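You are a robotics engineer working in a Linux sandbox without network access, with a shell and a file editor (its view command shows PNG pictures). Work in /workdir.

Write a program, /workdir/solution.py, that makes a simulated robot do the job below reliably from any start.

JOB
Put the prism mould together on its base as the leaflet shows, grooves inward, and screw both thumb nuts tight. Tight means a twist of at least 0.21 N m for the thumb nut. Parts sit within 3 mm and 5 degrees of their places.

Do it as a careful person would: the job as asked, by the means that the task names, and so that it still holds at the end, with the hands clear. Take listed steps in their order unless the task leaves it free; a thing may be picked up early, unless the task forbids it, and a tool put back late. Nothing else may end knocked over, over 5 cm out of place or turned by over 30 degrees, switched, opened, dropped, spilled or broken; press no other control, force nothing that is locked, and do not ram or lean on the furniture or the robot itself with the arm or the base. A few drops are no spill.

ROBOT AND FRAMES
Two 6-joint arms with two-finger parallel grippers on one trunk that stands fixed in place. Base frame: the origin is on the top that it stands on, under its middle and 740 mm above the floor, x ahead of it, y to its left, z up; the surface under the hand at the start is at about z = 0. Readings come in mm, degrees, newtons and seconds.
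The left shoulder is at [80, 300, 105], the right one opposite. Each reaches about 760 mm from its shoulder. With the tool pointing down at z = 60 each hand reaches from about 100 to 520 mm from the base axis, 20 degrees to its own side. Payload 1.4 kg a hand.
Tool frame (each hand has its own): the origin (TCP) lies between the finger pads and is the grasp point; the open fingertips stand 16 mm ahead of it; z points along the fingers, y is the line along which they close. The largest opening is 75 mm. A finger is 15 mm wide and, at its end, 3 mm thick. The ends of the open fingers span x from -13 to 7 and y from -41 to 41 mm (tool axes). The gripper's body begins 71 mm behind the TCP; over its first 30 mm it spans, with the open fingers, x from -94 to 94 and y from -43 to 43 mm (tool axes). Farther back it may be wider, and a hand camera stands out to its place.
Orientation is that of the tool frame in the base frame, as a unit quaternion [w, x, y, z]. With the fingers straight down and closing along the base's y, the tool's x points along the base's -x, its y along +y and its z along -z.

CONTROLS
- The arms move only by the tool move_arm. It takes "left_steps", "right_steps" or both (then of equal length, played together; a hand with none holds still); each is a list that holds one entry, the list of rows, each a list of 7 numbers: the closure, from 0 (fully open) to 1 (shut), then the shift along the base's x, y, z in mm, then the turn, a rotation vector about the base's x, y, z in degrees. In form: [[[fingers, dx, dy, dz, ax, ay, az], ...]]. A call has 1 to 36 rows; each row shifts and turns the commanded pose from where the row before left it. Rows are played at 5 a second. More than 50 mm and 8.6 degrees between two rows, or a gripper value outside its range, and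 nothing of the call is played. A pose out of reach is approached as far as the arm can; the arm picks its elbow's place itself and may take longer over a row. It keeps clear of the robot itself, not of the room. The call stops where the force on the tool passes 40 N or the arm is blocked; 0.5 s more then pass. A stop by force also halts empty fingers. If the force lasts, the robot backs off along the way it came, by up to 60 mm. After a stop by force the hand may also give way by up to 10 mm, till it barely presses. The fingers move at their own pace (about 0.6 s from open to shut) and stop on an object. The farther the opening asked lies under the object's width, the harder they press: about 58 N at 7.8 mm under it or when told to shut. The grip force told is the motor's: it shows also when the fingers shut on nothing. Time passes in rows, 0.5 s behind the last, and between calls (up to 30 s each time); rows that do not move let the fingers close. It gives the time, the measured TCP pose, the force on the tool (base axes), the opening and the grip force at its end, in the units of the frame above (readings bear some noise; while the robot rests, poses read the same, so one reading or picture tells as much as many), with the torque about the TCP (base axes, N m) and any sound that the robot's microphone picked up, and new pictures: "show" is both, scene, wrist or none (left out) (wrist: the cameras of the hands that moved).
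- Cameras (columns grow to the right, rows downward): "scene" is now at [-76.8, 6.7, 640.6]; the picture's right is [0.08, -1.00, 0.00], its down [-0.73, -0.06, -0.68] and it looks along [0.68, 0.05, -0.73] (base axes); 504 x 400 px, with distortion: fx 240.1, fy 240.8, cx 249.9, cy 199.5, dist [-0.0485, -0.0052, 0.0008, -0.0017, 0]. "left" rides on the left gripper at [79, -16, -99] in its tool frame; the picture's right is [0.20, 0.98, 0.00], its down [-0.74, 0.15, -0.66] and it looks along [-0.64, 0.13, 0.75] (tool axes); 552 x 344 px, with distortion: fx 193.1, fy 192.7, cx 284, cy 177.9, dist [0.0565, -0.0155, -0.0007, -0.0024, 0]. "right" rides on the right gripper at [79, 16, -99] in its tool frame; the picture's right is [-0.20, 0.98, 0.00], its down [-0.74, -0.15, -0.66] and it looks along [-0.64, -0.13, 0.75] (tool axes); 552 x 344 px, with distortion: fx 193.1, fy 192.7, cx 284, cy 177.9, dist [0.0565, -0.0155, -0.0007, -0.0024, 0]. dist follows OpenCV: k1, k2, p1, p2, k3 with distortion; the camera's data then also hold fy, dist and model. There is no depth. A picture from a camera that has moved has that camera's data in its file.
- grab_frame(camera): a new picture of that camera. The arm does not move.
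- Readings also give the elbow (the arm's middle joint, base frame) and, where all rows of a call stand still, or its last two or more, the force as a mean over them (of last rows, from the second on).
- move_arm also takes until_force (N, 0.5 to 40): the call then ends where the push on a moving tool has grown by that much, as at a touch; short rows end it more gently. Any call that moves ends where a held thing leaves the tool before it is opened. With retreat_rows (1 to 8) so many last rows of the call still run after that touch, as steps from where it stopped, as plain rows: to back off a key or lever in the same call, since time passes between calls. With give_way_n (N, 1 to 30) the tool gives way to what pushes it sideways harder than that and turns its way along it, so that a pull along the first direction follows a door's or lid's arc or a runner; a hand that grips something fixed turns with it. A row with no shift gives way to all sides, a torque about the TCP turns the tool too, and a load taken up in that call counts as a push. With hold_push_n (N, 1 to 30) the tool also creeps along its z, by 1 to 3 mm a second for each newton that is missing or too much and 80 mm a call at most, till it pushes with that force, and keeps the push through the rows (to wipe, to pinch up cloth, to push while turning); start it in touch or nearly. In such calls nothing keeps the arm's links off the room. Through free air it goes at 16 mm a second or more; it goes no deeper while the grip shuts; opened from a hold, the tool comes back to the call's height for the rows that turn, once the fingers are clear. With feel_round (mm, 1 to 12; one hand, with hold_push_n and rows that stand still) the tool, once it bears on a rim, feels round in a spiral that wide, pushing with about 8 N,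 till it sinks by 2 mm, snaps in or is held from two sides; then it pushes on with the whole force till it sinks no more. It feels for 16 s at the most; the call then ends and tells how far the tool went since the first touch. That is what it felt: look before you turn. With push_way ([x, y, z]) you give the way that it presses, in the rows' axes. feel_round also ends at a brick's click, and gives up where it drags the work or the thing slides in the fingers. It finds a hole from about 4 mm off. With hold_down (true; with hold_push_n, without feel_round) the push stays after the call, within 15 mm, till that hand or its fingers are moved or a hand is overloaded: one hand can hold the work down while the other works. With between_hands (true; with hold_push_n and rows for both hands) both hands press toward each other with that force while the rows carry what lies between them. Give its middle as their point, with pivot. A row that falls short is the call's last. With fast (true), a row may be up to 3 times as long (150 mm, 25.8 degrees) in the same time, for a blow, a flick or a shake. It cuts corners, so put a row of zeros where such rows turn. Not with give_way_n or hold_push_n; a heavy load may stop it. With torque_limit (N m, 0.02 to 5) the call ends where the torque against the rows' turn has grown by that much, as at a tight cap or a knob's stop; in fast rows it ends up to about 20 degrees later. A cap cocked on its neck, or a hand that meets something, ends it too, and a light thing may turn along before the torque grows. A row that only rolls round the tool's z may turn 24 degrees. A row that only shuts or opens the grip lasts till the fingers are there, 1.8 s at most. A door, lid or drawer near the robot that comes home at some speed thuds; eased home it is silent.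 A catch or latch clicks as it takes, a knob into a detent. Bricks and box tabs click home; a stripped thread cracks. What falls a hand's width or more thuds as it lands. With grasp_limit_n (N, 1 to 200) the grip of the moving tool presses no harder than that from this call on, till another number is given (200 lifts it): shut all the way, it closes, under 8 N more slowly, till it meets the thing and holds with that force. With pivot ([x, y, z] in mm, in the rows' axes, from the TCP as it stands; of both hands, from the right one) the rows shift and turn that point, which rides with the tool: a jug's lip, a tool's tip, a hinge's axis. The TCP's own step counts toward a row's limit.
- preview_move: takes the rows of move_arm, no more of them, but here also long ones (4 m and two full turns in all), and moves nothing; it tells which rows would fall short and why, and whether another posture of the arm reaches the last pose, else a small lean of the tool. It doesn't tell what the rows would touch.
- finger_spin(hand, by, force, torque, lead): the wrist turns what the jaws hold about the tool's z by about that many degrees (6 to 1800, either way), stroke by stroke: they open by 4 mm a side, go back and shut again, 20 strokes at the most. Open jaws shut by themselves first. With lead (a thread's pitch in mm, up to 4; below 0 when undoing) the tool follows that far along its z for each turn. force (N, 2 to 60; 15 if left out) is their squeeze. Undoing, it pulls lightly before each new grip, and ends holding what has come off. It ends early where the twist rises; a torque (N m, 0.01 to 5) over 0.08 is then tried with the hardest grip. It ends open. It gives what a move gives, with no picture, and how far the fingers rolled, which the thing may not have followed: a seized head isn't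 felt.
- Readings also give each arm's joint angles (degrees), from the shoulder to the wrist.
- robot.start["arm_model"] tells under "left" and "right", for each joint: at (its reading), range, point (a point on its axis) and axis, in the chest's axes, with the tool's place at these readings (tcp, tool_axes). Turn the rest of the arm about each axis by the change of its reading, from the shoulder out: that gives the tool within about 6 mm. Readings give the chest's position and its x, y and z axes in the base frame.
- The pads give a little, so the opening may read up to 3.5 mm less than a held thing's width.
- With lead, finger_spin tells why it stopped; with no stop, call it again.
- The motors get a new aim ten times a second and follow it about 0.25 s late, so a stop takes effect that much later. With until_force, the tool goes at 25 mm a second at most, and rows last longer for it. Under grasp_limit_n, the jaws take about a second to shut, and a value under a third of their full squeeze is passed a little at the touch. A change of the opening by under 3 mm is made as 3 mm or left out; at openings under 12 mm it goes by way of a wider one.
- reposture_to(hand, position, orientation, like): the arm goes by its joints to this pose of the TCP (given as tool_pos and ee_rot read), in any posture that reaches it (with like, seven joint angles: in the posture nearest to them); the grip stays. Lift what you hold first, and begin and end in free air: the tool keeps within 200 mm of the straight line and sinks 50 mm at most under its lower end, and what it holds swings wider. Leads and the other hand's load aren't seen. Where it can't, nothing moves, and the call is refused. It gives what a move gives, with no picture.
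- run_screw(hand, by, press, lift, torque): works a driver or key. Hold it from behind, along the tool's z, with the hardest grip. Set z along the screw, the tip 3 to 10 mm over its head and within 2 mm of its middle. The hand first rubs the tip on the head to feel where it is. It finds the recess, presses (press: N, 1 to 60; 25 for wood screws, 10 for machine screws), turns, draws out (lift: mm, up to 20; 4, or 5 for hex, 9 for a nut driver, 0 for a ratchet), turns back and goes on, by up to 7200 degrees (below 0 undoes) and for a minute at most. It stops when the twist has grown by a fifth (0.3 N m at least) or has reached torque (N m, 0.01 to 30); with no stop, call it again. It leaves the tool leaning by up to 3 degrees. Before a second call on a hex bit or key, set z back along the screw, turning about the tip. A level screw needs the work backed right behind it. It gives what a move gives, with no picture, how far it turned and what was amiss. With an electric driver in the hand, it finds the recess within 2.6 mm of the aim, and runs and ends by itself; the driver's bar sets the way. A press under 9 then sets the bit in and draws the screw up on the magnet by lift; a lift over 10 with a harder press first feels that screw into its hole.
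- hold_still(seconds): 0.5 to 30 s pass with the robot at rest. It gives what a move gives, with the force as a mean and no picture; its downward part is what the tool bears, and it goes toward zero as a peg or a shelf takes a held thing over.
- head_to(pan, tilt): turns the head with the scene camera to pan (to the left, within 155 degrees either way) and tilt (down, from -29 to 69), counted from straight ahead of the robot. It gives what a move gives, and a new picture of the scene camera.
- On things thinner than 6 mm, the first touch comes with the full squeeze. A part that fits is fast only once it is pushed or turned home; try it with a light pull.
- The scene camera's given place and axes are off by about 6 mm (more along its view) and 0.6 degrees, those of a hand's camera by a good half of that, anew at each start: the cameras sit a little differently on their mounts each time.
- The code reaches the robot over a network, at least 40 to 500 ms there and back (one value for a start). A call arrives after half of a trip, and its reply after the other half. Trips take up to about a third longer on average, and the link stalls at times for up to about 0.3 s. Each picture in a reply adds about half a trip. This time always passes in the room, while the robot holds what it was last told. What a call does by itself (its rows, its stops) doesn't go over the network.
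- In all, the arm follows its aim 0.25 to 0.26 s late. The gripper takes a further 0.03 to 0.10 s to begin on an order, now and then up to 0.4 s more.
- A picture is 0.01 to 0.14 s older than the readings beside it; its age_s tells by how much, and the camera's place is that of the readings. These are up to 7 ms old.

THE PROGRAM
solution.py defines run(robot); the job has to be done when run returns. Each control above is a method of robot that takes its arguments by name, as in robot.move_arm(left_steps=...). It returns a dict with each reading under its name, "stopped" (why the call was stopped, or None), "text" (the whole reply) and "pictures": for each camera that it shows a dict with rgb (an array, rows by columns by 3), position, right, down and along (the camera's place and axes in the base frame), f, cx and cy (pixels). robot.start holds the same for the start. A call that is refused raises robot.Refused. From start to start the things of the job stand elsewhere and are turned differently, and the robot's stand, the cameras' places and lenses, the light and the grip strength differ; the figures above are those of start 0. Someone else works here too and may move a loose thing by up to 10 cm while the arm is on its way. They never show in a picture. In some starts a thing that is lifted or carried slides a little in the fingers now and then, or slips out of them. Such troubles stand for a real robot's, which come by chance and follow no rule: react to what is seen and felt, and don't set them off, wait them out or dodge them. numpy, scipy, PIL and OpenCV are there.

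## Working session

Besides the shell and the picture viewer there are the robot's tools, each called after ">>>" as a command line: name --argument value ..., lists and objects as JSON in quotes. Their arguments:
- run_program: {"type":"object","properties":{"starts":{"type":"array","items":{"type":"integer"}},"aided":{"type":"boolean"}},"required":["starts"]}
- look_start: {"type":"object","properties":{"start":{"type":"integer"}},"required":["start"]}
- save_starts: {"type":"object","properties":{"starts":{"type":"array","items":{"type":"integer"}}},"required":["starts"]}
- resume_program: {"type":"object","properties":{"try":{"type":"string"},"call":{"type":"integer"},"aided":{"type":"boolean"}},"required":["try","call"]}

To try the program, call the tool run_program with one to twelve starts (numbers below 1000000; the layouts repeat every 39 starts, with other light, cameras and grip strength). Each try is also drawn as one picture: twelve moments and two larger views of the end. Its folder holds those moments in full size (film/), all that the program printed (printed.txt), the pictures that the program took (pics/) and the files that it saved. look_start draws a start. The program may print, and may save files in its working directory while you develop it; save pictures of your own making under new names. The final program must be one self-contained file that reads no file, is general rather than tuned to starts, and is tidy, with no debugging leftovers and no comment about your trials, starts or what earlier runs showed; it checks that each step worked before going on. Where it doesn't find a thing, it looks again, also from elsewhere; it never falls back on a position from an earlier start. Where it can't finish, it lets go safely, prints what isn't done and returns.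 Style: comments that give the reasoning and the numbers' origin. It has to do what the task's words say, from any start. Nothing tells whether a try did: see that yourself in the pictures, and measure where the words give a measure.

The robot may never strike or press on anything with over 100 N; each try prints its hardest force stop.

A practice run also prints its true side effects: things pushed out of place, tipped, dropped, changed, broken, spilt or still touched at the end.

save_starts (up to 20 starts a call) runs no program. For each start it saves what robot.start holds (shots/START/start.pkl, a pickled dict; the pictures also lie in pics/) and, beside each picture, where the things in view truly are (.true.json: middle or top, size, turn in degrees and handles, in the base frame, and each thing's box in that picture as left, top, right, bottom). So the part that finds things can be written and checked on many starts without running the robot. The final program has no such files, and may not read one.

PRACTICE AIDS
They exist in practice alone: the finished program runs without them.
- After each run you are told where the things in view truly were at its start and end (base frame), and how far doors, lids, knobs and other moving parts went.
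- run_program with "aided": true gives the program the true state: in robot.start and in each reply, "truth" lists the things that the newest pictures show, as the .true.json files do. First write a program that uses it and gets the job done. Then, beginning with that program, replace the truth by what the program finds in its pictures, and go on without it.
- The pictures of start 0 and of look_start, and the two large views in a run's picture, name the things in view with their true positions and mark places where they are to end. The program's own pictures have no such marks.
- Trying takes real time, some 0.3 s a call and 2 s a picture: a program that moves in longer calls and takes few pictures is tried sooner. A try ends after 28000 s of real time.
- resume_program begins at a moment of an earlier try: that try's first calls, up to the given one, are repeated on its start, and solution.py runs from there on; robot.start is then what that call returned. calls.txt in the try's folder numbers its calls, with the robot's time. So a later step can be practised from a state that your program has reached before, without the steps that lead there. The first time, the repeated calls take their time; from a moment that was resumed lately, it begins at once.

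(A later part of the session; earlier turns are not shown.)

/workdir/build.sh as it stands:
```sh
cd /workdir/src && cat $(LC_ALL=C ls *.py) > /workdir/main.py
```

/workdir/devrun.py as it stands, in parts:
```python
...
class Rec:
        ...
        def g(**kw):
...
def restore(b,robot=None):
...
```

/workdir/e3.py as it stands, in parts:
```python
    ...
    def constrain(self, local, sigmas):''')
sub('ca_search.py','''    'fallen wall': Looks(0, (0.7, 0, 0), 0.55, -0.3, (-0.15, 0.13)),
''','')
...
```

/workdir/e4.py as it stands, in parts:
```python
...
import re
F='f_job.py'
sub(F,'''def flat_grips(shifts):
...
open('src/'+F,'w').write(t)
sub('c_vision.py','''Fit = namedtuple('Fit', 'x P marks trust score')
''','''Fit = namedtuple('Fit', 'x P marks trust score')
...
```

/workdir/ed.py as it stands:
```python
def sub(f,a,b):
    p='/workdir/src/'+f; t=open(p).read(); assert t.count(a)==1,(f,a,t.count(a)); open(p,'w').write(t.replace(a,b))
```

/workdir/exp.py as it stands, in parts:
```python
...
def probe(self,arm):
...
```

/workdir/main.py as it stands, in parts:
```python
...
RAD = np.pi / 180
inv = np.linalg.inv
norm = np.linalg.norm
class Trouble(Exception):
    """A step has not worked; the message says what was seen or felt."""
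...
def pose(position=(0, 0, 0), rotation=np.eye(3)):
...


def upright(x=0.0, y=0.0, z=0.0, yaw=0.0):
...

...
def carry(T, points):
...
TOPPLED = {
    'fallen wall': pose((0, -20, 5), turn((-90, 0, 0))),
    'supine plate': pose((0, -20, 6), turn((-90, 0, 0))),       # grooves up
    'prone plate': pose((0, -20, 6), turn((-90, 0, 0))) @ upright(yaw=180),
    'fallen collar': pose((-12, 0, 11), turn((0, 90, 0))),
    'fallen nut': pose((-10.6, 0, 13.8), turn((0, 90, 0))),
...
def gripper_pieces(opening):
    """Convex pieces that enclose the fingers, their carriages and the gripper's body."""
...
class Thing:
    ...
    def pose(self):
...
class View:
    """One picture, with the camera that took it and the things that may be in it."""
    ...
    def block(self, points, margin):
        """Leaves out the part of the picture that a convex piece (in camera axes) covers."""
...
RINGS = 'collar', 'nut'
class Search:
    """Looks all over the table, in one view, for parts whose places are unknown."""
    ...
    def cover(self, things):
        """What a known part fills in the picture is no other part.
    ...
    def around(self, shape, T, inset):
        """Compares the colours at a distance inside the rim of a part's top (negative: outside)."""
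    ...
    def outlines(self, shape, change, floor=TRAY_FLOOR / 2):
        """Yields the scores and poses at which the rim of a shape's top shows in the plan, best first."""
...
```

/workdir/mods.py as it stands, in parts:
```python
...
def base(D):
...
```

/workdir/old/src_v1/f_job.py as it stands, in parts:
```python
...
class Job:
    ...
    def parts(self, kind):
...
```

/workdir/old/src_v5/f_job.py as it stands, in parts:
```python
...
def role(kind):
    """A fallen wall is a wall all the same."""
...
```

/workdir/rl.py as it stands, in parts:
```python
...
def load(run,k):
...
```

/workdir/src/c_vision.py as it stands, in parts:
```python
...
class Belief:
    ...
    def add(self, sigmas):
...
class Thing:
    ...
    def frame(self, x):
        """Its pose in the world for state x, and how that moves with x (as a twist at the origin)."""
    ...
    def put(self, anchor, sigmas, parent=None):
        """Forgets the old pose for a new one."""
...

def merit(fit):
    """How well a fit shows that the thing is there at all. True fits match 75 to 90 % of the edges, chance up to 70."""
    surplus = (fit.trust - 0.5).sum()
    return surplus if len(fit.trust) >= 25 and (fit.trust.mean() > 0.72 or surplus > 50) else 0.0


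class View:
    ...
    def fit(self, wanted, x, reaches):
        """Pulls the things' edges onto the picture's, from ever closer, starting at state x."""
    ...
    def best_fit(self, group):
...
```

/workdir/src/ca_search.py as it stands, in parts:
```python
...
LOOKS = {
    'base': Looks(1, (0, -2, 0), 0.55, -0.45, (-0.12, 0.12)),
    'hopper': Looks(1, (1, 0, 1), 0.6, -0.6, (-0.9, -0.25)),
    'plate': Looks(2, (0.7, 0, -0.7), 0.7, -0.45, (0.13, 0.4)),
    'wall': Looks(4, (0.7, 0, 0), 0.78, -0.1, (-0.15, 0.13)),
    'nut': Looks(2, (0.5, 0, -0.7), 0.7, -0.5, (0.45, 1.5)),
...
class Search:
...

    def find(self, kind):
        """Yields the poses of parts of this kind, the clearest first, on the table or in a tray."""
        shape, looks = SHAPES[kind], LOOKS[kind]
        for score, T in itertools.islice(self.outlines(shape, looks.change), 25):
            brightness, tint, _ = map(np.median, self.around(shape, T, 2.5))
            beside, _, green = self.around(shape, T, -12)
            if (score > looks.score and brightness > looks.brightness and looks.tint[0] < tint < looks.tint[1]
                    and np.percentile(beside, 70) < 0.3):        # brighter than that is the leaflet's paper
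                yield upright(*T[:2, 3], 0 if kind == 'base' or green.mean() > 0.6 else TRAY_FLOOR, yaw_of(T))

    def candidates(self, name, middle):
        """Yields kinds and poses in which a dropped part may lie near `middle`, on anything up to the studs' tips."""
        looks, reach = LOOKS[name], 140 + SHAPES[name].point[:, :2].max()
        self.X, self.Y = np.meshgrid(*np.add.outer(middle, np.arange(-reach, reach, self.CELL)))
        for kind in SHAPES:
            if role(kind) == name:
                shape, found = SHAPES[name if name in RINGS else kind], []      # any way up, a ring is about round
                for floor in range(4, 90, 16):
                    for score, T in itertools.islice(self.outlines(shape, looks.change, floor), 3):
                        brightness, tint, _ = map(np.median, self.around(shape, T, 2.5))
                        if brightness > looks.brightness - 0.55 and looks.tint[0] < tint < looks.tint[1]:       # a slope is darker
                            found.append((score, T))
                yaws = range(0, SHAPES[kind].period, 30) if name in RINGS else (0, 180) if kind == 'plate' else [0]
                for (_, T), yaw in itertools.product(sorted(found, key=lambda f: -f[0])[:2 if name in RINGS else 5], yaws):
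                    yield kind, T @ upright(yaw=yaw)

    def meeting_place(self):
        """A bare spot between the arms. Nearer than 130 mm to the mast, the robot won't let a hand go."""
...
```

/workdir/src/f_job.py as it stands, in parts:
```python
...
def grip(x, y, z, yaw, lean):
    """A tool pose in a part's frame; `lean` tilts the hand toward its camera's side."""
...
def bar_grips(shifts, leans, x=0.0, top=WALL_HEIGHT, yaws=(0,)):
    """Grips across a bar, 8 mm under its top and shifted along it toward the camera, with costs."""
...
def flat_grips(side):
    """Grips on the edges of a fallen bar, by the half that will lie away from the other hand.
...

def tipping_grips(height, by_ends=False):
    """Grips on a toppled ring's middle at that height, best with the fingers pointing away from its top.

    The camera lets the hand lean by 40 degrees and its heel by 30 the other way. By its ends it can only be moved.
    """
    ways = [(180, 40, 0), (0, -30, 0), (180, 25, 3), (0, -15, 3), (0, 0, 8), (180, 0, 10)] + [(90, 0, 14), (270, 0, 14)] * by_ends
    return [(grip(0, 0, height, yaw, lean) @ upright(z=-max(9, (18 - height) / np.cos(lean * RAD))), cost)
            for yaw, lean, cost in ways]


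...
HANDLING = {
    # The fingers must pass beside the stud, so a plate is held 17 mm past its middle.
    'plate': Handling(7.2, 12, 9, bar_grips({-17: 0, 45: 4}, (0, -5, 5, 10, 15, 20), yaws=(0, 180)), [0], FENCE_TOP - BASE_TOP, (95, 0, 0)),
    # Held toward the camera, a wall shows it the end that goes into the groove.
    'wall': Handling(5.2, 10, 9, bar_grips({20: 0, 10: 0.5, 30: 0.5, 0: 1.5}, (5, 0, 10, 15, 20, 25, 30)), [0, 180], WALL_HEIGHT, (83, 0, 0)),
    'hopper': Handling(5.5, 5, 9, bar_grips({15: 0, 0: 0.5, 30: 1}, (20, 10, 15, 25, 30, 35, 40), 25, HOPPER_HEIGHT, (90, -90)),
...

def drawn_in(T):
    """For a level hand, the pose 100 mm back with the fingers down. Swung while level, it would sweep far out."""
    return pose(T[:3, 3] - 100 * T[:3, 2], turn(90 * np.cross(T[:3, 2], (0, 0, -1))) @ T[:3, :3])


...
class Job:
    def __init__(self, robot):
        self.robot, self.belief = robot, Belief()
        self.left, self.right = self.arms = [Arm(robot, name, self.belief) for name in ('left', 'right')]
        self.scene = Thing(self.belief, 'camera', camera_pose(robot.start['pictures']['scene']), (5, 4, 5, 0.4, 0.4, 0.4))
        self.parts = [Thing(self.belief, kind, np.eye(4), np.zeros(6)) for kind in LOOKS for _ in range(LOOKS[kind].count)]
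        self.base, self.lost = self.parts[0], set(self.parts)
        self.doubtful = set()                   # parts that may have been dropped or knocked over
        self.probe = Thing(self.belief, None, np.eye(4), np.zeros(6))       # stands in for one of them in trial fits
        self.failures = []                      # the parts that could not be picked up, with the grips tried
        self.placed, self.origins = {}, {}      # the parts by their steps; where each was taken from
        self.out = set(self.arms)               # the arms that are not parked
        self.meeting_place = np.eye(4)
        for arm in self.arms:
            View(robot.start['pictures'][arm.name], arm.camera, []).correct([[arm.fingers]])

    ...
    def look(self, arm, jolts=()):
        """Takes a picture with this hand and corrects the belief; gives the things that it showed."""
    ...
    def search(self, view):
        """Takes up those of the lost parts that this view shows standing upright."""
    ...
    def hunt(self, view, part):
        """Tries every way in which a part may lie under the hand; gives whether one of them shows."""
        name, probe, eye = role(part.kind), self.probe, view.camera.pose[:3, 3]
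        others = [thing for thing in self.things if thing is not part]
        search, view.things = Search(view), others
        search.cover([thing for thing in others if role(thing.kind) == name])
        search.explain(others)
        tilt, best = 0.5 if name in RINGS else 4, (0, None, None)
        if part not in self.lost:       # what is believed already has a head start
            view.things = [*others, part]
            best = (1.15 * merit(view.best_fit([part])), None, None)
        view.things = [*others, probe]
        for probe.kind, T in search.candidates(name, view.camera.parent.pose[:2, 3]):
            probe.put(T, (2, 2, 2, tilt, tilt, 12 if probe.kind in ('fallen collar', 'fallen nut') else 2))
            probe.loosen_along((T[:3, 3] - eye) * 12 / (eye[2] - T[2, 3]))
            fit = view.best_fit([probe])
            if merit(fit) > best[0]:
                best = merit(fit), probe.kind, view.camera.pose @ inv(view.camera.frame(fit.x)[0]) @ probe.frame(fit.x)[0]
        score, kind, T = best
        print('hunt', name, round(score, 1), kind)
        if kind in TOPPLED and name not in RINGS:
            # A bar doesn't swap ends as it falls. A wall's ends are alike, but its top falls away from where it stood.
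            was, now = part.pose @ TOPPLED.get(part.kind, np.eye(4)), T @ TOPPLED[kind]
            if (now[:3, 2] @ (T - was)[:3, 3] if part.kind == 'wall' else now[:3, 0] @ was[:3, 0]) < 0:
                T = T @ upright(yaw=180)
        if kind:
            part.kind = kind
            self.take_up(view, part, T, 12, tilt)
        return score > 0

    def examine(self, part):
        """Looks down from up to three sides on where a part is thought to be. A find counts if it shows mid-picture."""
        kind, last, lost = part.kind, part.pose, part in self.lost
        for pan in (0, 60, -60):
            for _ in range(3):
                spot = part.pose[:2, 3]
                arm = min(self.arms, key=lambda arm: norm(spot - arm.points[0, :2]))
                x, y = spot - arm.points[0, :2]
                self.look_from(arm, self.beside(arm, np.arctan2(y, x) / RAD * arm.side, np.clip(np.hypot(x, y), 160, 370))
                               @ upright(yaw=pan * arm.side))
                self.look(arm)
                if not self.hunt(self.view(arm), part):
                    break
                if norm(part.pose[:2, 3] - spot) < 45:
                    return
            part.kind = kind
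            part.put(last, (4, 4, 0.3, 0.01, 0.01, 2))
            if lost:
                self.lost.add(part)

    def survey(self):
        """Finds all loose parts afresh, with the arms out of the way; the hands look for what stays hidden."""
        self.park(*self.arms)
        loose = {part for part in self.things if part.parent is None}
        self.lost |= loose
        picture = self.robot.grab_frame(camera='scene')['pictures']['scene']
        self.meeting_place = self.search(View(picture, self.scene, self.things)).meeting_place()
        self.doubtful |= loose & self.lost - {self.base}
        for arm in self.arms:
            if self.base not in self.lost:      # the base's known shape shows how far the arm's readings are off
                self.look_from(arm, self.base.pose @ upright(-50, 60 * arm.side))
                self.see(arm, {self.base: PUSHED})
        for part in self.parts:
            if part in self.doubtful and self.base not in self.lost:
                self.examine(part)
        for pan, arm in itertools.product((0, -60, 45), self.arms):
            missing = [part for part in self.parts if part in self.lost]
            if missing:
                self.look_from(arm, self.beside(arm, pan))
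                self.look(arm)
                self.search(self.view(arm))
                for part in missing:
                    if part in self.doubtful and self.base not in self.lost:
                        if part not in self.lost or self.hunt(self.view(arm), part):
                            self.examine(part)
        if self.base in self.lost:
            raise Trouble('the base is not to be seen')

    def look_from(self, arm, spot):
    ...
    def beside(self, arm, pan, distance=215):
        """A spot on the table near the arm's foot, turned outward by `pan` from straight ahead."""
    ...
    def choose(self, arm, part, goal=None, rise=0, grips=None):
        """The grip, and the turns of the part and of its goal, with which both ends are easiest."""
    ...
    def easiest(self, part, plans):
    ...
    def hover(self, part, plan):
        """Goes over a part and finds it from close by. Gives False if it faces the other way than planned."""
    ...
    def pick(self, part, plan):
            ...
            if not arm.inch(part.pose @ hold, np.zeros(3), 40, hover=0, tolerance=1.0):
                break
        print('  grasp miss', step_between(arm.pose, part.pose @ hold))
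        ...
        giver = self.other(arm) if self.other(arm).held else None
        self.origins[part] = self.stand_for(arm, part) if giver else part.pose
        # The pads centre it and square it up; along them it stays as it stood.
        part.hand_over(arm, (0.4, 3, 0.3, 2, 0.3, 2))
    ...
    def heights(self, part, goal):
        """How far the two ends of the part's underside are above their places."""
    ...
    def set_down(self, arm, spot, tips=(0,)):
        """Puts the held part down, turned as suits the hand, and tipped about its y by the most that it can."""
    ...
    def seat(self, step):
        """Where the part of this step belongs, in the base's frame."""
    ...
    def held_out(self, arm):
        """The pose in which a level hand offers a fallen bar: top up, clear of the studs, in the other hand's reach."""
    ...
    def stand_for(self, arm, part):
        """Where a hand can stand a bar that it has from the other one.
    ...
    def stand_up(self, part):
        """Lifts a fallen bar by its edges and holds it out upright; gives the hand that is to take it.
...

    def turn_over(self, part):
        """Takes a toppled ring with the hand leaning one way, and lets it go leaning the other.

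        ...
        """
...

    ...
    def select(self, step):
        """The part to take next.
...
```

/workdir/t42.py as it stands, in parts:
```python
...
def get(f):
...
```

```bash
cd /workdir; awk 'NR>=232 && NR<=372' runs/027_start31/dev.txt | grep -v "inch\|align\|face\|found \(base\|hopper\|nut\|collar\|plate\)\|touch" | cut -c1-170
```

```text
found wall [438.66 329.63   3.97] 89.7 tilt [-0. -0.]
    [55 c222 t557 l] [ 0.   0.3 -0.3  0.3 -0.1 -0. ] | b350:0.84 p173:0.77 p219:0.78 w71:0.82 w120:0.75 F103:0.82
    [56 c225 t570 r] [ 0.  -0.1 -0.4 -0.2  0.   0. ] | b326:0.85 p220:0.75 p173:0.78 w62:0.77 w113:0.72 F105:0.82
    [57 c228 t583 l] [ 0.2 -0.2 -0.  -0.  -0.1 -0.1] | b137:0.74 p176:0.81 p209:0.71 w89:0.87 w153:0.86 F103:0.86
hunt wall 56.7 fallen wall
found fallen wall [325.06 232.63   9.68] 10.6 tilt [-1.53 -0.43]
   HUNT 3 True [([344.0, 51.0, 30.0], 87.0, 0), ([327.0, 238.0, 14.0], -169.0, 98), ([394.0, 48.0, 30.0], 87.0, 0), ([440.0, 334.0, 24.0], -90.0, 0)]
    [58 c231 t591 l] [ 0.1  0.2  0.1 -0.1 -0.1 -0. ] | b113:0.79 p149:0.77 p113:0.60 w123:0.85 w171:0.82 w106:0.76 f124:0.90 F103:0.84
hunt wall 56.5 None
   HUNT 4 True [([344.0, 51.0, 30.0], 87.0, 0), ([327.0, 238.0, 14.0], -169.0, 98), ([394.0, 48.0, 30.0], 87.0, 0), ([440.0, 334.0, 24.0], -90.0, 0)]
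STEP ('wall', -25.0)
choose left fallen wall 0 0.16744880565329798 0.9235242560752134
choose right fallen wall 0 1093.461975179743 0.8680092135989566
    [59 c234 t600 l] [ 0.2  0.1 -0.2  0.1 -0.1  0. ] | b120:0.75 p173:0.76 w128:0.81 w111:0.75 f160:0.78 F103:0.89
    [60 c236 t604 l] [ 0.   0.1 -0.1  0.1  0.  -0. ] | b151:0.74 p176:0.79 w57:0.54 w75:0.73 f168:0.79
    [61 c238 t608 l] [-0.1 -0.   0.3 -0.  -0.1 -0.1] | b159:0.69 p186:0.77 w41:0.48 w52:0.85 w24:0.56 f162:0.78
  grasp miss [-0.33  0.63 -0.33 -0.38 -0.22  0.03]
  closed 39.8 50.9
    [62 c242 t615 l] [ 0.6  0.1 -0.2  0.  -0.2  0.1] | b161:0.71 p180:0.80 w63:0.67 w88:0.78 F120:0.75
  held [ 0.03 -0.33  0.65 -0.01 -0.27 -0.3 ] [0.1, 0.1, -5.5]
      jolt fallen wall [-0.46  0.03 -2.38 -0.01 -2.33  0.65] 29.7 43.7
    [63 c246 t632 l] [ 0.2 -2.1  1.6 -0.2 -0.5 -0.5] | b70:0.82 p148:0.84 F121:0.67 c44:0.86
choose right wall 6 0.26063451621855177 0.36782013216422554
    [64 c248 t641 r] [-0.3 -0.5 -0.2 -0.1  0.1 -0. ] | b156:0.31 p139:0.20 p99:0.79 w52:0.28 w81:0.10 w170:0.76 c51:0.81 F105:0.82
    [65 c250 t646 r] [ 0.2  0.2 -0.2  0.1 -0.   0. ] | b206:0.46 p150:0.10 p95:0.82 w51:0.39 w79:0.23 w151:0.74 c51:0.83
    [66 c252 t649 r] [ 0.2 -0.1 -0.2  0.  -0.  -0. ] | b211:0.49 p150:0.21 p83:0.82 w24:0.64 w68:0.12 w136:0.68 c52:0.84
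  grasp miss [ 1.07  0.29 -1.33 -0.14  0.43 -0.22]
  closed 9.8 51.2
    [67 c262 t678 r] [-0.3 -0.7 -0.4  0.1 -0.1  0.6] | b217:0.81 p147:0.71 p79:0.82 w32:0.77 w73:0.55 W77:0.63 c53:0.88
  held [-0.3  -0.05  1.63  0.3   0.56 -0.04] [0.4, -0.1, -4.6]
      jolt wall [-3.91 -0.05 -2.54 -0.31 -1.48 -0.15] 29.2 35.2
    [68 c264 t684 r] [-0.4 -0.3  0.7 -0.4  0.   0.2] | b136:0.75 p98:0.70 p225:0.71 w143:0.63 w122:0.76 W72:0.80
      jolt base [-1.05  1.07 -0.    0.    0.    0.13] 238.1 266.3
    [69 c266 t689 r] [-0.  -0.1  0.2 -0.1 -0.  -0. ] | b151:0.78 p83:0.65 p256:0.63 w137:0.52 w104:0.79 W74:0.80
    [70 c278 t713 r] [-0.3  0.3 -0.1 -0.   0.   0.1] | b141:0.74 p81:0.66 p245:0.65 w129:0.47 w105:0.81 W73:0.74
  entered [-11.3   -8.21] [ 1.96  8.83 30.24  1.04 -0.48  0.47] [2.3, 2.1, -0.3]
  down [ 9.77 22.9 ] [ 4.5  17.15 16.34  4.49 -1.16  1.35] [-2.5, -1.5, 3.1]
    [71 c281 t721 r] [-0.2 -0.2  0.1 -0.1  0.   0.1] | b173:0.76 p59:0.66 p288:0.66 w110:0.47 w90:0.80 W44:0.61
  down [ 9.77 17.91] [ 3.26  9.43 13.84  2.77 -0.85  0.79] [0.0, -2.7, 2.3]
      jolt wall [ 1.96 -0.03 -0.16  0.38 -3.85  0.06] 10.1 14.4
    [72 c284 t728 r] [-0.1 -0.   0.1 -0.1  0.   0. ] | b180:0.74 p58:0.62 p290:0.67 w110:0.55 w89:0.85 W43:0.67
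  down [12.78 22.4 ] [ 3.66  8.77 17.59  3.3  -0.52  0.06] [-2.7, -6.1, 0.5]
    [73 c287 t735 r] [ 0.3 -0.2 -0.2 -0.1 -0.  -0.1] | b155:0.78 p63:0.65 p271:0.68 w140:0.49 w102:0.84 W63:0.72
  down [ 9.09 19.89] [ 3.65 12.85 14.49  3.69 -0.76  0.23] [-0.5, -3.3, 2.8]
    [74 c290 t742 r] [-0.3 -0.   0.1 -0.1  0.   0.1] | b161:0.76 p59:0.67 p274:0.68 w139:0.49 w97:0.84 W57:0.57
Trouble: the wall does not go down to its seat
  set down [-0. -0. -0.]
    [75 c292 t751 r] [ 2.8 -0.7  1.3  0.1 -0.6  0. ] | W79:0.53 n61:0.88 n59:0.88 c17:0.86
  down [3.13 3.02] [-1.51  1.6   3.07 -0.04  0.16  0.05] [-1.6, 2.4, 4.8]
  down [-0.23  2.18] [-1.28  3.26  0.98  0.83  0.01 -0.34] [-1.7, 3.2, 7.9]
  down [-4.85 -1.94] [-0.89  3.78 -3.4   1.    0.03 -0.21] [-1.7, 0.3, 11.0]
found wall [ 234.34 -280.09    4.01] 89.1 tilt [-0. -0.]
found wall [438.93 329.57   3.97] 89.7 tilt [-0. -0.]
    [76 c304 t781 l] [ 0.   0.3 -0.4  0.3 -0.1 -0. ] | b345:0.85 p170:0.79 p215:0.77 w73:0.83 w114:0.71 F103:0.83
    [77 c307 t794 r] [ 0.1 -0.1 -0.2 -0.2  0.1 -0.1] | b328:0.84 p222:0.77 p170:0.79 w66:0.66 w110:0.70 F105:0.82
    [78 c309 t800 r] [ 0.4  0.5  0.   0.2 -0.5 -0.1] | h305:0.85 w179:0.67 n40:0.67 n40:0.77 c38:0.86 c44:0.87 F105:0.84
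hunt wall 0.0 None
   HUNT 5 False [([344.0, 51.0, 30.0], 87.0, 0), ([238.0, -273.0, 24.0], 89.0, 0), ([394.0, 48.0, 30.0], 87.0, 0), ([440.0, 334.0, 24.0], -90.0, 0)]
    [79 c312 t811 r] [ 1.1 -0.3 -0.1  0.  -0.1 -0.2] | w180:0.67 n37:0.77 n30:0.79 c48:0.84 c58:0.85 F105:0.85
hunt wall 34.5 fallen wall
found fallen wall [ 226.31 -277.37    1.95] 90.1 tilt [ 1.76 -0.22]
   HUNT 6 True [([344.0, 51.0, 30.0], 87.0, 0), ([238.0, -273.0, 24.0], 89.0, 0), ([394.0, 48.0, 30.0], 87.0, 0), ([440.0, 334.0, 24.0], -90.0, 0)]
STEP ('wall', -25.0)
choose left wall 0 0.805671855031744 0.47426005722470327
choose right wall 0 1093.339052443841 0.3311845820752638
    [80 c316 t826 l] [-0.  -0.1 -0.4 -0.1  0.1 -0. ] | w131:0.79 F103:0.88
    [81 c318 t830 l] [ 0.1  0.   0.3  0.  -0.1  0. ] | w139:0.73
    [82 c320 t834 l] [ 0.  -0.1  0.1  0.  -0.   0. ] | w185:0.59
  grasp miss [-0.69 -0.07 -0.47  0.01  0.31  0.13]
  closed 9.8 51.0
      jolt wall [-1.16  0.03  0.69  0.1  -2.1   0.04] 28.5 35.8
    [83 c323 t839 l] [ 0. -0.  0. -0. -0. -0.] | W94:0.68
  held [-1.06  0.04  1.15  0.11 -2.12  0.03] [1.0, -0.2, -5.7]
    [84 c326 t851 l] [-0.4  0.3  0.5  0.3  0.1 -0.1] | b136:0.82 p264:0.82 p86:0.74 w163:0.75 w137:0.87 W96:0.74
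    [85 c328 t856 l] [-0.  -0.2  0.2  0.  -0.  -0.1] | b143:0.81 p271:0.86 p82:0.70 w170:0.71 w139:0.82 W96:0.69
    [86 c338 t875 l] [ 0.1  0.3  0.2  0.2 -0.1 -0. ] | b141:0.79 p286:0.85 p70:0.70 w173:0.70 w135:0.85 W88:0.62
  entered [-14.77 -13.96] [ 0.15 -0.32 25.63  0.27 -0.1  -0.26] [3.4, -3.2, -4.7]
  down [5.16 4.36] [-0.51  0.39  4.76 -0.26  0.36  0.24] [0.5, 1.7, 4.2]
  down [2.77 2.51] [-0.99  0.94  2.64 -0.08  0.17  0.14] [1.0, 1.3, 7.7]
  down [2.59 2.5 ] [-1.44  1.14  2.55 -0.02  0.24  0.09] [0.7, -0.1, 10.8]
    [87 c345 t888 l] [-0.   0.5  0.2  0.2 -0.   0.1] | b151:0.80 p280:0.83 p69:0.66 w166:0.73 w130:0.82 w96:0.82
  placed [ 0.06  0.27 -0.    0.01  0.    0.12] 0.8245781414423226
   truth [('base', 319.0, 51.0, 0.0, -3.0), ('wall', 344.0, 51.0, 10.0, 87.0), ('wall', 394.0, 48.0, 10.0, 87.0), ('wall', 294.0, 53.0, 10.0, 87.0), ('plate', 324.0, 138.
CALL 345 t 888.3 step 5
STEP ('wall', -75.0)
choose left fallen wall 6 1093.1673857744847 0.8758828381633015
choose right fallen wall 0 0.6746427289640036 0.86412111707
    [88 c348 t905 r] [-0.5 -0.7 -0.2 -0.1  0.1 -0.2] | f142:0.77 n74:0.84 c31:0.86 c27:0.82 F105:0.85
      jolt fallen wall [-2.86  1.46  0.51 -0.33  0.22 -0.37] 27.4 63.3
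    [89 c350 t910 r] [ 0.3 -0.2 -0.2 -0.1  0.   0. ] | f130:0.82 n60:0.80 c66:0.85
    [90 c352 t913 r] [ 0.2  0.1  0.1  0.  -0.   0. ] | f123:0.73 n57:0.83 c67:0.86
  grasp miss [-0.25  0.19  0.19 -0.12 -1.1   0.25]
  closed 9.8 50.5
Trouble: the fingers closed to 10 mm on the fallen wall
found wall [ 226.07 -279.87    4.  ] 89.6 tilt [-0. -0.]
    [91 c359 t934 l] [-0.1  0.3 -0.5  0.3 -0.  -0. ] | b341:0.85 p163:0.77 p212:0.77 w74:0.82 w121:0.72 w176:0.79 F103:0.86
    [92 c362 t947 r] [ 0.4 -0.3 -0.6 -0.3 -0.  -0.2] | b302:0.84 p195:0.72 p163:0.81 w70:0.61 w117:0.70 w172:0.83 F105:0.85
    [93 c364 t953 r] [ 0.6  0.2  0.   0.1 -0.1 -0.1] | w179:0.67 n39:0.67 n39:0.70 c38:0.84 c35:0.84 F105:0.78
hunt wall 0.0 None
   HUNT 7 False [([344.0, 51.0, 30.0], 87.0, 0), ([229.0, -273.0, 24.0], 90.0, 0), ([394.0, 48.0, 30.0], 87.0, 0), ([294.0, 53.0, 30.0], 87.0, 0)]
    [94 c367 t964 r] [ 0.5 -0.  -0.   0.1 -0.1  0. ] | w176:0.76 n37:0.74 n30:0.77 c48:0.84 c59:0.87 F105:0.86
hunt wall 43.0 wall
found wall [ 210.61 -256.21   31.15] 88.2 tilt [-10.06  14.87]
   HUNT 8 True [([344.0, 51.0, 30.0], 87.0, 0), ([229.0, -273.0, 24.0], 90.0, 0), ([394.0, 48.0, 30.0], 87.0, 0), ([294.0, 53.0, 30.0], 87.0, 0)]
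```

```bash
cd /workdir; ls runs/027_start34/pics | grep scene.png | tr '\n' ' '; echo; ls runs/027_start34/pics | wc -l; ls runs/027_start34; head -3 runs/027_start34/calls.txt; grep -n grab_frame runs/027_start34/calls.txt | head -5; cat src/b_shapes.py | sed -n 1,40p; grep -n "TOPPLED" -A14 src/b_shapes.py | tail -60
```

```text
000_scene.png 006_scene.png 271_scene.png 333_scene.png 416_scene.png 465_scene.png 514_scene.png 563_scene.png 611_scene.png 659_scene.png 707_scene.png 
602
calls.txt
dev.txt
film
film.png
log.pkl
looks
pics
printed.txt
solution.py
1 1.8 s move_arm
2 3.1 s move_arm
3 6.4 s move_arm
5:5 9.9 s grab_frame
229:229 513.6 s grab_frame
287:287 649.9 s grab_frame
365:365 851.5 s grab_frame
412:412 976.0 s grab_frame

# ---------------------------------------------------------------------------- the parts' shapes
# Sizes were measured by fitting these edges to hand-camera pictures. Each part's origin is the
# middle of its underside.

BASE_SIZE = 107.5, 135.0        # half its length and width
BASE_TOP = 10.0         # thickness of the base plate
FENCE_TOP = 20.0        # top of the holders that take the end plates
WALL_HEIGHT = 40.0      # of walls and end plates alike
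STUD_Y, STUD_TOP = 118.0, 102.0
PLATE_Y = 86.0          # middle of the holders' slots
GROOVES = (-75.0, -25.0, 25.0, 75.0)
HOPPER_HEIGHT, EAR_HEIGHT = 28.0, 8.0
COLLAR_HEIGHT, NUT_HEIGHT = 24.0, 16.0
THREAD, PITCH = 8.0, 1.25       # a nut slides down the stud's plain tip and has this far left to be screwed
TRAY_FLOOR = 4.0

# How a picture changes across an edge, going into the part: (brighter, greener, bluer).
ANY, BRIGHTER, DARKER = (0, 0, 0), (1, 0, 0), (-1, 0, 0)
LESS_GREEN, BLUER = (0, -1, 0), (0, 0, 1)
UP, NONE = (0, 0, 1), (0, 0, 0)


class Shape:
    """A part as points along its visible edges, and as boxes that hide what lies behind them."""
    SPACING = 2.0

    def __init__(self, slack):
        self._rows, self.boxes = [], []
        self.slack = slack      # how far its edges may seem off, as their chamfers catch the light

    def line(self, a, b, change=ANY, inward=NONE, face=NONE, radius=0.0):
        """An edge seen only from the side of `face`; with a radius, a cylinder's outline."""
        a, b = np.array(a, float), np.array(b, float)
        n = max(1, int(round(norm(b - a) / self.SPACING)))
        edge = self._rows[-1][-1] + 1 if self._rows else 0
        for u in (np.arange(n) + 0.5) / n:
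            self._rows.append([*(a + u * (b - a)), *((b - a) / n), *inward, *face, *change, radius, edge])

    def rim(self, points, z, change, skip=()):
197:    return s.finish(period, TOPPLED[kind])
198-
199-
200-# The other ways in which a dropped part can come to lie, each with the part's own frame in the level one.
201:TOPPLED = {
202-    'fallen wall': pose((0, -20, 5), turn((-90, 0, 0))),
203-    'supine plate': pose((0, -20, 6), turn((-90, 0, 0))),       # grooves up
204-    'prone plate': pose((0, -20, 6), turn((-90, 0, 0))) @ upright(yaw=180),
205-    'fallen collar': pose((-12, 0, 11), turn((0, 90, 0))),
206-    'fallen nut': pose((-10.6, 0, 13.8), turn((0, 90, 0))),
207-    'upturned nut': pose((0, 0, NUT_HEIGHT), turn((0, 180, 0))),
208-}
209-NUT_STEPS = (0, 5.15, 7.2), (5.15, NUT_HEIGHT, 13.8)
210-SHAPES = {
211-    'base': base_shape(), 'plate': plate_shape(), 'wall': wall_shape(), 'hopper': hopper_shape(),
212-    'collar': ring_shape(11.0, 4.55, COLLAR_HEIGHT), 'nut': ring_shape(13.8, 4.2, NUT_HEIGHT, 5.15),
213-    'fallen wall': fallen_bar_shape(167, 10, 0.75),
214-    'supine plate': fallen_bar_shape(190, 12, 0.2, GROOVES), 'prone plate': fallen_bar_shape(190, 12, 0.2),
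215-    'fallen collar': toppled_ring_shape('fallen collar', 180, 4.55, (0, COLLAR_HEIGHT, 11.0)),
```

```bash
cd /workdir; cat > t48.py <<'E'
from rl import *
import json
def scene(run,name,hunt):
    d=pickle.load(open(f'runs/{run}/looks/hunt{hunt}.pkl','rb')); job=devrun.restore(d['job'])
    S=run.split('start')[1]; pic=dict(pickle.load(open(f'shots/{S}/start.pkl','rb'))['pictures']['scene'])
    pic['rgb']=cv2.imread(f'runs/{run}/pics/{name}_scene.png')[...,::-1].copy()
    return d,job,View(pic,job.scene,job.things)
if __name__=='__main__':
  for run,name,h in [('027_start34','333',2),('027_start34','416',14),('027_start34','563',40)]:
    d,job,view=scene(run,name,h); part=job.parts[d['part']]
    print([t['centre'] for t in d['truth'] if 'collar' in t['name']],[ (p.kind,p.pose[:3,3].round()) for p in job.lost])
    s=Search(view); s.cover(job.things); looks=LOOKS['collar']; shape=SHAPES['collar']
    for score,T in itertools.islice(s.outlines(shape,looks.change),25):
        b,t,_=map(np.median,s.around(shape,T,2.5)); be,_,g=s.around(shape,T,-12)
        if b>looks.brightness-.55 and looks.tint[0]<t<looks.tint[1] and np.percentile(be,70)<.3: print('  ',round(score,2),T[:2,3],round(b,2),round(t,2),np.percentile(be,70).round(2),g.mean().round(2))
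  cv2.imwrite('v/a.png',cv2.resize(view.rgb[...,::-1],None,fx=2,fy=2))
E
python t48.py
```

```text
[[130.0, -215.0, 10.0], [283.0, -245.0, 16.0]] [('collar', array([328., -71., 133.]))]
   0.62 [ 130. -212.] 0.55 0.07 -0.04 0.76
   0.36 [ 254. -546.] 0.08 -0.01 0.11 0.48
   0.33 [252. -34.] -0.22 0.11 -0.18 0.02
   0.33 [252. -12.] -0.11 -0.0 -0.11 0.0
   0.33 [296. -12.] -0.29 -0.09 -0.31 0.0
[[130.0, -215.0, 10.0], [327.0, -69.0, 70.0]] [('collar', array([328., -71., 133.]))]
   0.61 [ 130. -212.] 0.55 0.07 -0.04 0.76
   0.33 [350. -74.] 0.03 -0.07 -0.0 0.24
   0.33 [258. -36.] -0.06 0.1 -0.17 0.0
   0.33 [252. -14.] -0.14 -0.0 -0.12 0.0
   0.33 [252.   8.] -0.08 -0.0 -0.09 0.0
[[130.0, -215.0, 10.0], [327.0, -69.0, 70.0]] [('collar', array([328., -71., 133.]))]
   0.6 [ 130. -212.] 0.55 0.06 -0.04 0.76
   0.33 [348. -74.] -0.0 -0.13 0.0 0.24
   0.33 [258. -36.] -0.07 0.08 -0.17 0.05
   0.33 [252. -14.] -0.1 -0.01 -0.12 0.02
   0.33 [296. -12.] -0.3 -0.08 -0.34 0.0
   0.33 [252.   8.] -0.06 -0.01 -0.08 0.0
   0.33 [296.  10.] -0.28 -0.07 -0.32 0.0
```

View /workdir/v/a.png

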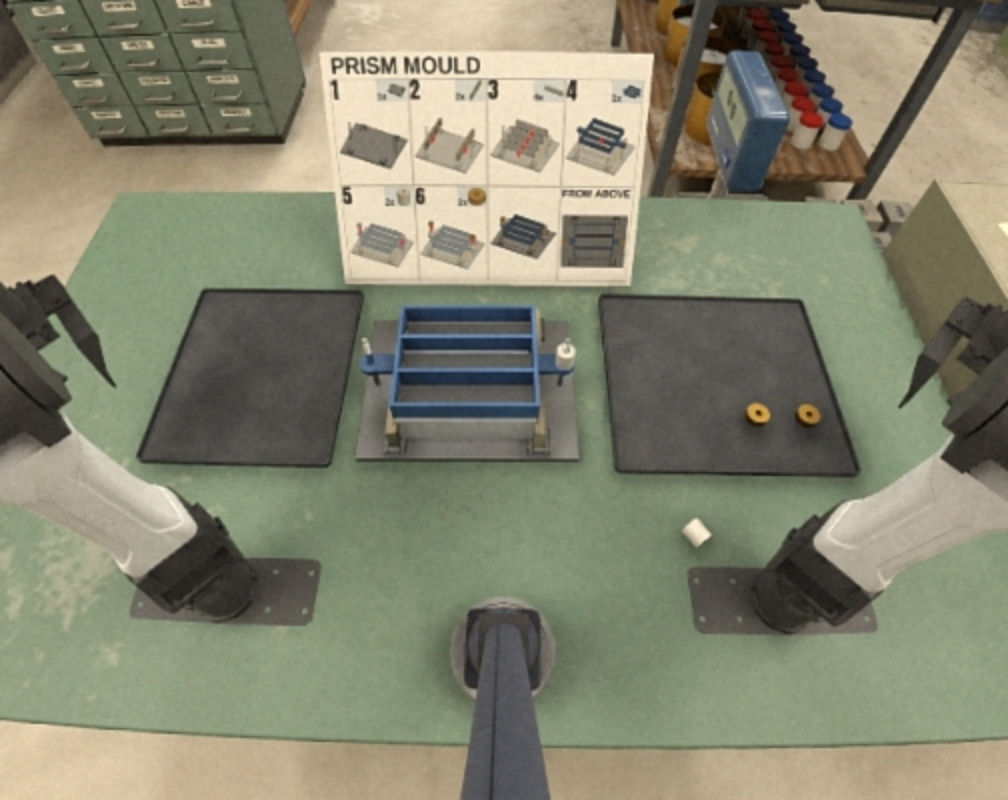

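```bash
cd /workdir; cp -r src old/src_v6; python - <<'E'
from ed import sub
# leads
sub('ca_search.py','''    def find(self, kind):
        """Yields the poses of parts of this kind, the clearest first, on the table or in a tray."""
        shape, looks = SHAPES[kind], LOOKS[kind]
''','''    def find(self, kind, least=None):
        """Yields the poses of parts of this kind, the clearest first, on the table or in a tray."""
        shape, looks = SHAPES[kind], LOOKS[role(kind)]
''')
sub('ca_search.py','''            if (score > looks.score and brightness''','''            if (score > (least or looks.score) and brightness''')
sub('ca_search.py','''    def candidates(self, name, middle):''','''    def leads(self, name):
        """Yields spots where there is something roughly like a dropped part, which is worth a closer look."""
        for kind in {'wall': ['fallen wall'], 'plate': ['prone plate']}.get(name, []) + [name]:
            for T in itertools.islice(self.find(kind, 0.45), 2):
                yield T[:2, 3]

    def candidates(self, name, middle):''')
sub('c_vision.py','''def merit(fit):
    """How well a fit shows that the thing is there at all. True fits match 75 to 90 % of the edges, chance up to 70."""
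    surplus = (fit.trust - 0.5).sum()
    return surplus if len(fit.trust) >= 25 and (fit.trust.mean() > 0.72 or surplus > 50) else 0.0
''','''def merit(fit, least=0.72):
    """How well a fit shows that the thing is there at all. A search can match up to 70 % of the edges by chance."""
    surplus = (fit.trust - 0.5).sum()
    return surplus if len(fit.trust) >= 25 and (fit.trust.mean() > least or surplus > 50) else 0.0
''')
sub('f_job.py','''            best = (1.15 * merit(view.best_fit([part])), None, None)
''','''            best = (1.3 * merit(view.best_fit([part]), 0.62), None, None)
''')
sub('f_job.py','''            if merit(fit) > best[0]:
                best = merit(fit), probe.kind, view.camera.pose @ inv(view.camera.frame(fit.x)[0]) @ probe.frame(fit.x)[0]
''','''            T = view.camera.pose @ inv(view.camera.frame(fit.x)[0]) @ probe.frame(fit.x)[0]
            if merit(fit) > best[0] and rests(probe.shape, T, others):
                best = merit(fit), probe.kind, T
''')
sub('f_job.py','''def drawn_in(T):''','''def rests(shape, T, others):
    """Whether a shape at T lies on the table, a tray's 12 mm rim or other things, as far as one view tells heights."""
    points = np.vstack([carry(thing.pose, thing.shape.point) for thing in others])
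    under = (np.abs(carry(inv(T), points)[:, :2]) < np.abs(shape.point[:, :2]).max(0) + 8).all(1)
    return -12 < carry(T, shape.point)[:, 2].min() < points[under, 2].max(initial=12) + 12


def drawn_in(T):''')
s=open('src/f_job.py').read()
a=s.index('    def examine(self'); b=s.index('    def survey(self')
s=s[:a]+'''    def examine(self, part, lead=None):
        """Looks down on where a part is thought to be. A find counts once it holds from another side."""
        kind, last, lost = part.kind, part.pose, part in self.lost
        spot = last[:2, 3] if lead is None else lead
        for pan in (0, 60, -60, 30, -30):
            arm = min(self.arms, key=lambda arm: norm(spot - arm.points[0, :2]))
            x, y = spot - arm.points[0, :2]
            self.look_from(arm, self.beside(arm, np.arctan2(y, x) / RAD * arm.side, np.clip(np.hypot(x, y), 160, 370))
                           @ upright(yaw=pan * arm.side))
            self.look(arm)
            believed, before = part not in self.lost and part.kind, part.pose
            if self.hunt(self.view(arm), part):
                spot = part.pose[:2, 3]
                if part.kind == believed and norm((part.pose - before)[:3, 3]) < 12:
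                    return
            elif pan == -60 and not believed:
                break
        part.kind = kind
        part.put(last, (4, 4, 0.3, 0.01, 0.01, 2))
        if lost:
            self.lost.add(part)

'''+s[b:]
open('src/f_job.py','w').write(s)
sub('f_job.py','''        self.meeting_place = self.search(View(picture, self.scene, self.things)).meeting_place()
''','''        search = self.search(View(picture, self.scene, self.things))
        self.meeting_place = search.meeting_place()
''')
sub('f_job.py','''                self.examine(part)
        for pan, arm in''','''                self.examine(part)
                for lead in search.leads(role(part.kind)) if part in self.lost else []:
                    if part in self.lost:
                        self.examine(part, lead)
        for pan, arm in''')
E
grep -n "def fetch" -A34 src/f_job.py; grep -n "def stand_up" -A20 src/f_job.py | head -8; cat t44.py
```

```text
694:    def fetch(self, part, step):
695-        """Picks up the part with a hand that can also put it in for this step; gives the plan."""
696-        kind, _ = step
697-        goal, rise, arms = self.base.pose @ self.seat(step), HANDLING[kind].entry + 12, self.arms
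698-        for _ in range(7):
699-            if part.kind != kind and kind in RINGS:
700-                self.turn_over(part)
701-            elif part.kind != kind:
702-                arms = [self.stand_up(part)]
703-            elif kind == 'plate' and part.parent in self.arms:      # held as it is offered, it would not pass the stud
704-                plan = self.easiest(part, [self.choose(arms[0], part)])
705-                if self.hover(part, plan):
706-                    self.pick(part, plan)
707-                    self.set_down(plan.arm, self.origins[part])
708-                    arms = self.arms
709-            else:
710-                plans = [self.choose(arm, part, goal, rise) for arm in arms]
711-                if kind in RINGS and min(plan.cost for plan in plans) > 12 and norm((part.pose - self.meeting_place)[:2, 3]) > 30:
712-                    # Neither hand reaches both the part and its seat, so it is passed on by way of the table.
713-                    plan = self.easiest(part, [self.choose(arm, part, self.meeting_place, 30) for arm in arms])
714-                    self.hover(part, plan)
715-                    self.pick(part, plan)
716-                    self.set_down(plan.arm, self.meeting_place)
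717-                    continue
718-                plan = self.easiest(part, plans)
719-                if self.hover(part, plan):
720-                    self.pick(part, plan)
721-                    return plan
722-        raise Trouble(f'the {kind} does not get into a hand')
723-
724-    def select(self, step):
725-        """The part to take next.
726-
727-        What lies on the base or on other things goes first. A fallen one goes last, when its neighbours
728-        are out of the fingers' way, and so does one that can't be picked up for now.
662:    def stand_up(self, part):
663-        """Lifts a fallen bar by its edges and holds it out upright; gives the hand that is to take it.
664-
665-        No hand can set it down that way, as one finger is then beneath it.
666-        """
667-        plan = self.easiest(part, [self.choose(arm, part, self.held_out(arm), grips=flat_grips(arm.side)) for arm in self.arms])
668-        arm = plan.arm
669-        self.hover(part, plan)
from t42 import *
for run,f,k,t in D:
    if k not in sys.argv[1].split(','): continue
    for h in sys.argv[2]:
        g=f.replace('_s.pkl','_h%s.pkl'%h)
        if not glob.glob(g): continue
        d,job,arm,view,part=get(g); t0=time.time()
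        job.probe=Thing(job.belief,None,np.eye(4),np.zeros(6))
        ok=job.hunt(view,part)
        tb=[x for x in pickle.load(open(f,'rb'))['truth'] if x['name']=='prism mould base'][0]
        own=part.pose@TOPPLED.get(part.kind,np.eye(4)); c=carry(own,(0,0,SHAPES[k].boxes[:,1,2].max()/2)); e=c-job.base.pose[:3,3]-(np.array(t['centre'])-tb['centre']*np.array([1,1,0]))
        print(run[9:],f[-7:-6],h,k,'z%d t%d'%(t['centre'][2],t['tilt']),'|',*((part.kind,e.round(),'t%.0f'%(np.arccos(own[2,2].clip(-1,1))/RAD),np.sqrt(np.diag(job.belief.P)[part.slot]).round(1)) if ok else ['none']),'%.0fs'%(time.time()-t0))
```

```bash
cd /workdir; python - <<'E'
from ed import sub
sub('f_job.py','''def tipping_grips(height, by_ends=False):''','''def leaning_grip(height, yaw, lean):
    """A grip that points at a ring's middle, at that height, and keeps the fingertips off the floor."""
    return grip(0, 0, height, yaw, lean) @ upright(z=-max(9, (18 - height) / np.cos(lean * RAD)))


def tipping_grips(height, by_ends=False):''')
sub('f_job.py','''    """Grips on a toppled ring's middle at that height, best with''','''    """Grips on a toppled ring, best with''')
sub('f_job.py','''    return [(grip(0, 0, height, yaw, lean) @ upright(z=-max(9, (18 - height) / np.cos(lean * RAD))), cost)
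            for yaw, lean, cost in ways]
''','''    return [(leaning_grip(height, yaw, lean), cost) for yaw, lean, cost in ways]


def rough_grips(kind):
    """All the grips that will do just to move a part out of a tight spot."""
    if kind in TOPPLED:
        return flat_grips(1) + flat_grips(-1)
    if kind in RINGS:
        return HANDLING[kind].grips + [(leaning_grip(11, 0, lean), 3) for lean in (25, 40, -15, -30)]
    if kind == 'hopper':
        return HANDLING[kind].grips
    return bar_grips({0: 0, 20: 1, -20: 1, 45: 3, -45: 3}, (0, 10, -10, 20, 30), yaws=(0, 180))
''')
sub('f_job.py','''        self.placed, self.origins = {}, {}      # the parts by their steps; where each was taken from
''','''        self.placed = {}                        # the parts by their steps
        self.homes, self.origins = {}, {}       # where each part was first taken from, and where last
''')
sub('f_job.py','''        self.origins[part] = self.stand_for(arm, part) if giver else part.pose
''','''        self.homes.setdefault(part, part.pose)
        self.origins[part] = self.stand_for(arm, part) if giver else part.pose
''')
s=open('src/f_job.py').read()
a=s.index('    def stand_up(self'); b=s.index('    def turn_over(self')
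print(s[a:b])
s=s[:a]+'''    def stand_up(self, part, plan):
        """Lifts a fallen bar by its edges and holds it out upright; gives the hand that is to take it.

        No hand can set it down that way, as one finger is then beneath it.
        """
        arm = plan.arm
'''+s[a:b][s[a:b].index('        self.hover(part, plan)'):]+s[b:]
a=s.index('    def fetch(self'); b=s.index('    def select(self')
s=s[:a]+'''    def make_easier(self, part, plans):
        """Moves a part if none of the plans suits where it lies; gives whether it did.

        A ring goes to the meeting place, where both hands reach it, and anything else to its home.
        """
        spot = self.meeting_place if part.kind in RINGS else self.homes.get(part, part.pose)
        if min(plan.cost for plan in plans) < 12 or part.parent in self.arms or norm((part.pose - spot)[:2, 3]) < 30:
            return False
        plan = self.easiest(part, plans + [self.choose(arm, part, spot, 30, rough_grips(part.kind)) for arm in self.arms])
        if any(plan is direct for direct in plans):
            return False
        if self.hover(part, plan):
            self.pick(part, plan)
            self.set_down(plan.arm, spot)
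        return True

    def fetch(self, part, step):
        """Picks up the part with a hand that can also put it in for this step; gives the plan."""
        kind, _ = step
        goal, rise, arms = self.base.pose @ self.seat(step), HANDLING[kind].entry + 12, self.arms
        for _ in range(7):
            if part.kind != kind and kind in RINGS:
                self.turn_over(part)
            elif part.kind != kind:
                plans = [self.choose(arm, part, self.held_out(arm), grips=flat_grips(arm.side)) for arm in arms]
                if not self.make_easier(part, plans):
                    arms = [self.stand_up(part, self.easiest(part, plans))]
            elif kind == 'plate' and part.parent in self.arms:      # held as it is offered, it would not pass the stud
                plan = self.easiest(part, [self.choose(arms[0], part)])
                if self.hover(part, plan):
                    self.pick(part, plan)
                    self.set_down(plan.arm, self.origins[part])
                    arms = self.arms
            else:
                plans = [self.choose(arm, part, goal, rise) for arm in arms]
                if not self.make_easier(part, plans):
                    plan = self.easiest(part, plans)
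                    if self.hover(part, plan):
                        self.pick(part, plan)
                        return plan
        raise Trouble(f'the {kind} does not get into a hand')

'''+s[b:]
open('src/f_job.py','w').write(s)
E
sh build.sh
cat > t49.py <<'E'
from rl import *
import time
def hview(run,h):
    d=pickle.load(open(f'runs/{run}/looks/hunt{h}.pkl','rb')); job=devrun.restore(d['job']); arm=getattr(job,d['arm'])
    pic=dict(f=d['focal'][0],fy=d['focal'][1],cx=d['centre'][0]+.5,cy=d['centre'][1]+.5,dist=d['dist'],rgb=cv2.imdecode(d['rgb'],1))
    view=View(pic,arm.camera,job.things)
    for piece in gripper_pieces(arm.opening): view.block(carry(inv(arm.camera.local),piece),3)
    return d,job,arm,view,job.parts[d['part']]
if __name__=='__main__':
  for run,h in [('027_start27',6),('027_start36',5),('027_start36',8),('027_start33',5),('027_start33',9),('027_start29',3),('027_start29',12)]:
    d,job,arm,view,part=hview(run,h); job.hunt(view,part); job.failures=[]
    print(run,h,part.kind,part.pose[:3,3],(inv(job.base.pose)@part.pose)[:3,3])
    spot=job.meeting_place if role(part.kind) in RINGS else upright(240,330,4,90)
    for a in job.arms:
        p=job.choose(a,part,spot,30,None if part.kind in TOPPLED and role(part.kind) in RINGS else rough_grips(part.kind)); print('   ',a.name,round(p.cost,1),p.number,p.pick_turn)
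E
python t49.py
```

```text
    def stand_up(self, part):
        """Lifts a fallen bar by its edges and holds it out upright; gives the hand that is to take it.

        No hand can set it down that way, as one finger is then beneath it.
        """
        plan = self.easiest(part, [self.choose(arm, part, self.held_out(arm), grips=flat_grips(arm.side)) for arm in self.arms])
        arm = plan.arm
        self.hover(part, plan)
        self.pick(part, plan)
        level = self.over(arm, self.held_out(arm), 0)
        self.travel(arm, drawn_in(level))
        arm.move(level)
        self.look(arm, {part: SLID})
        lying, part.kind = TOPPLED[part.kind], role(part.kind)
        self.origins[part] = self.origins[part] @ lying
        part.put(part.local @ lying, (3, 3, 3, 2, 2, 2), arm)
        return self.other(arm)


027_start27 6 supine plate [358.66 192.96  12.75] [  6.59 165.49  12.75]
    left 2.8 12 0
    right 2186.8 12 0
027_start36 5 collar [304.07 -63.81  10.57] [ -40.03 -105.84   10.56]
    left 43.8 0 230
    right 28.4 4 60
027_start36 8 collar [304.77 -63.43   9.32] [ -39.39 -106.      9.32]
    left 44.2 6 210
    right 42.6 4 50
027_start33 5 collar [318.54 -69.53  11.88] [ -35.4  -114.38   11.88]
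    left 19.8 6 210
    right 18.3 4 50
027_start33 9 fallen nut [ 342.31 -118.72   -6.17] [ -14.78 -166.97   -6.16]
    left 1111.2 5 0
    right 126.4 5 0
027_start29 3 wall [344.56 188.6   11.84] [  7.45 140.55  11.84]
    left 1.7 35 0
    right 2186.8 0 180
027_start29 12 fallen wall [276.69  62.97  23.49] [-52.03  10.86  23.49]
    left 15.5 0 0
    right 1111.1 18 0
```

```bash
cd /workdir; cat > t50.py <<'E'
from t49 import *
import sys
for run in sys.argv[1:]:
    out=[]
    for h in range(1,32):
        if not glob.glob(f'runs/{run}/looks/hunt{h}.pkl'): break
        d,job,arm,view,part=hview(run,h); job.lost.add(part); ok=job.hunt(view,part)
        if not ok: out.append(f'{h}:-'); continue
        T=[t for t in d['truth'] if t['name'].split()[-1]==role(part.kind)]
        own=part.pose@TOPPLED.get(part.kind,np.eye(4)); c=carry(own,(0,0,SHAPES[role(part.kind)].boxes[:,1,2].max()/2))
        t=min(T,key=lambda t:norm(np.array(t['centre'])-c)); e=norm(np.array(t['centre'])-c)
        out.append(f"{h}:{part.kind[0]}{e:.0f}"+('!' if e>15 or (t['tilt']>45)!=(part.kind in TOPPLED) else ''))
    print(run,' '.join(out),flush=True)
E
(python t50.py 027_start31 027_start32 027_start20 > v/o1 &) ; python t50.py 027_start29 027_start25 027_start33; sleep 20; cat v/o1
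```

```text
027_start29 1:w9 2:w7 3:w4 4:w12 5:w1 6:w8 7:w6 8:w89! 9:- 10:w159! 11:f10 12:f8 13:f7 14:f10 15:f6 16:f13
Still running in the background as job /tmp/bash_jobs.1000/c9975346ae40 (pid 11832).
```

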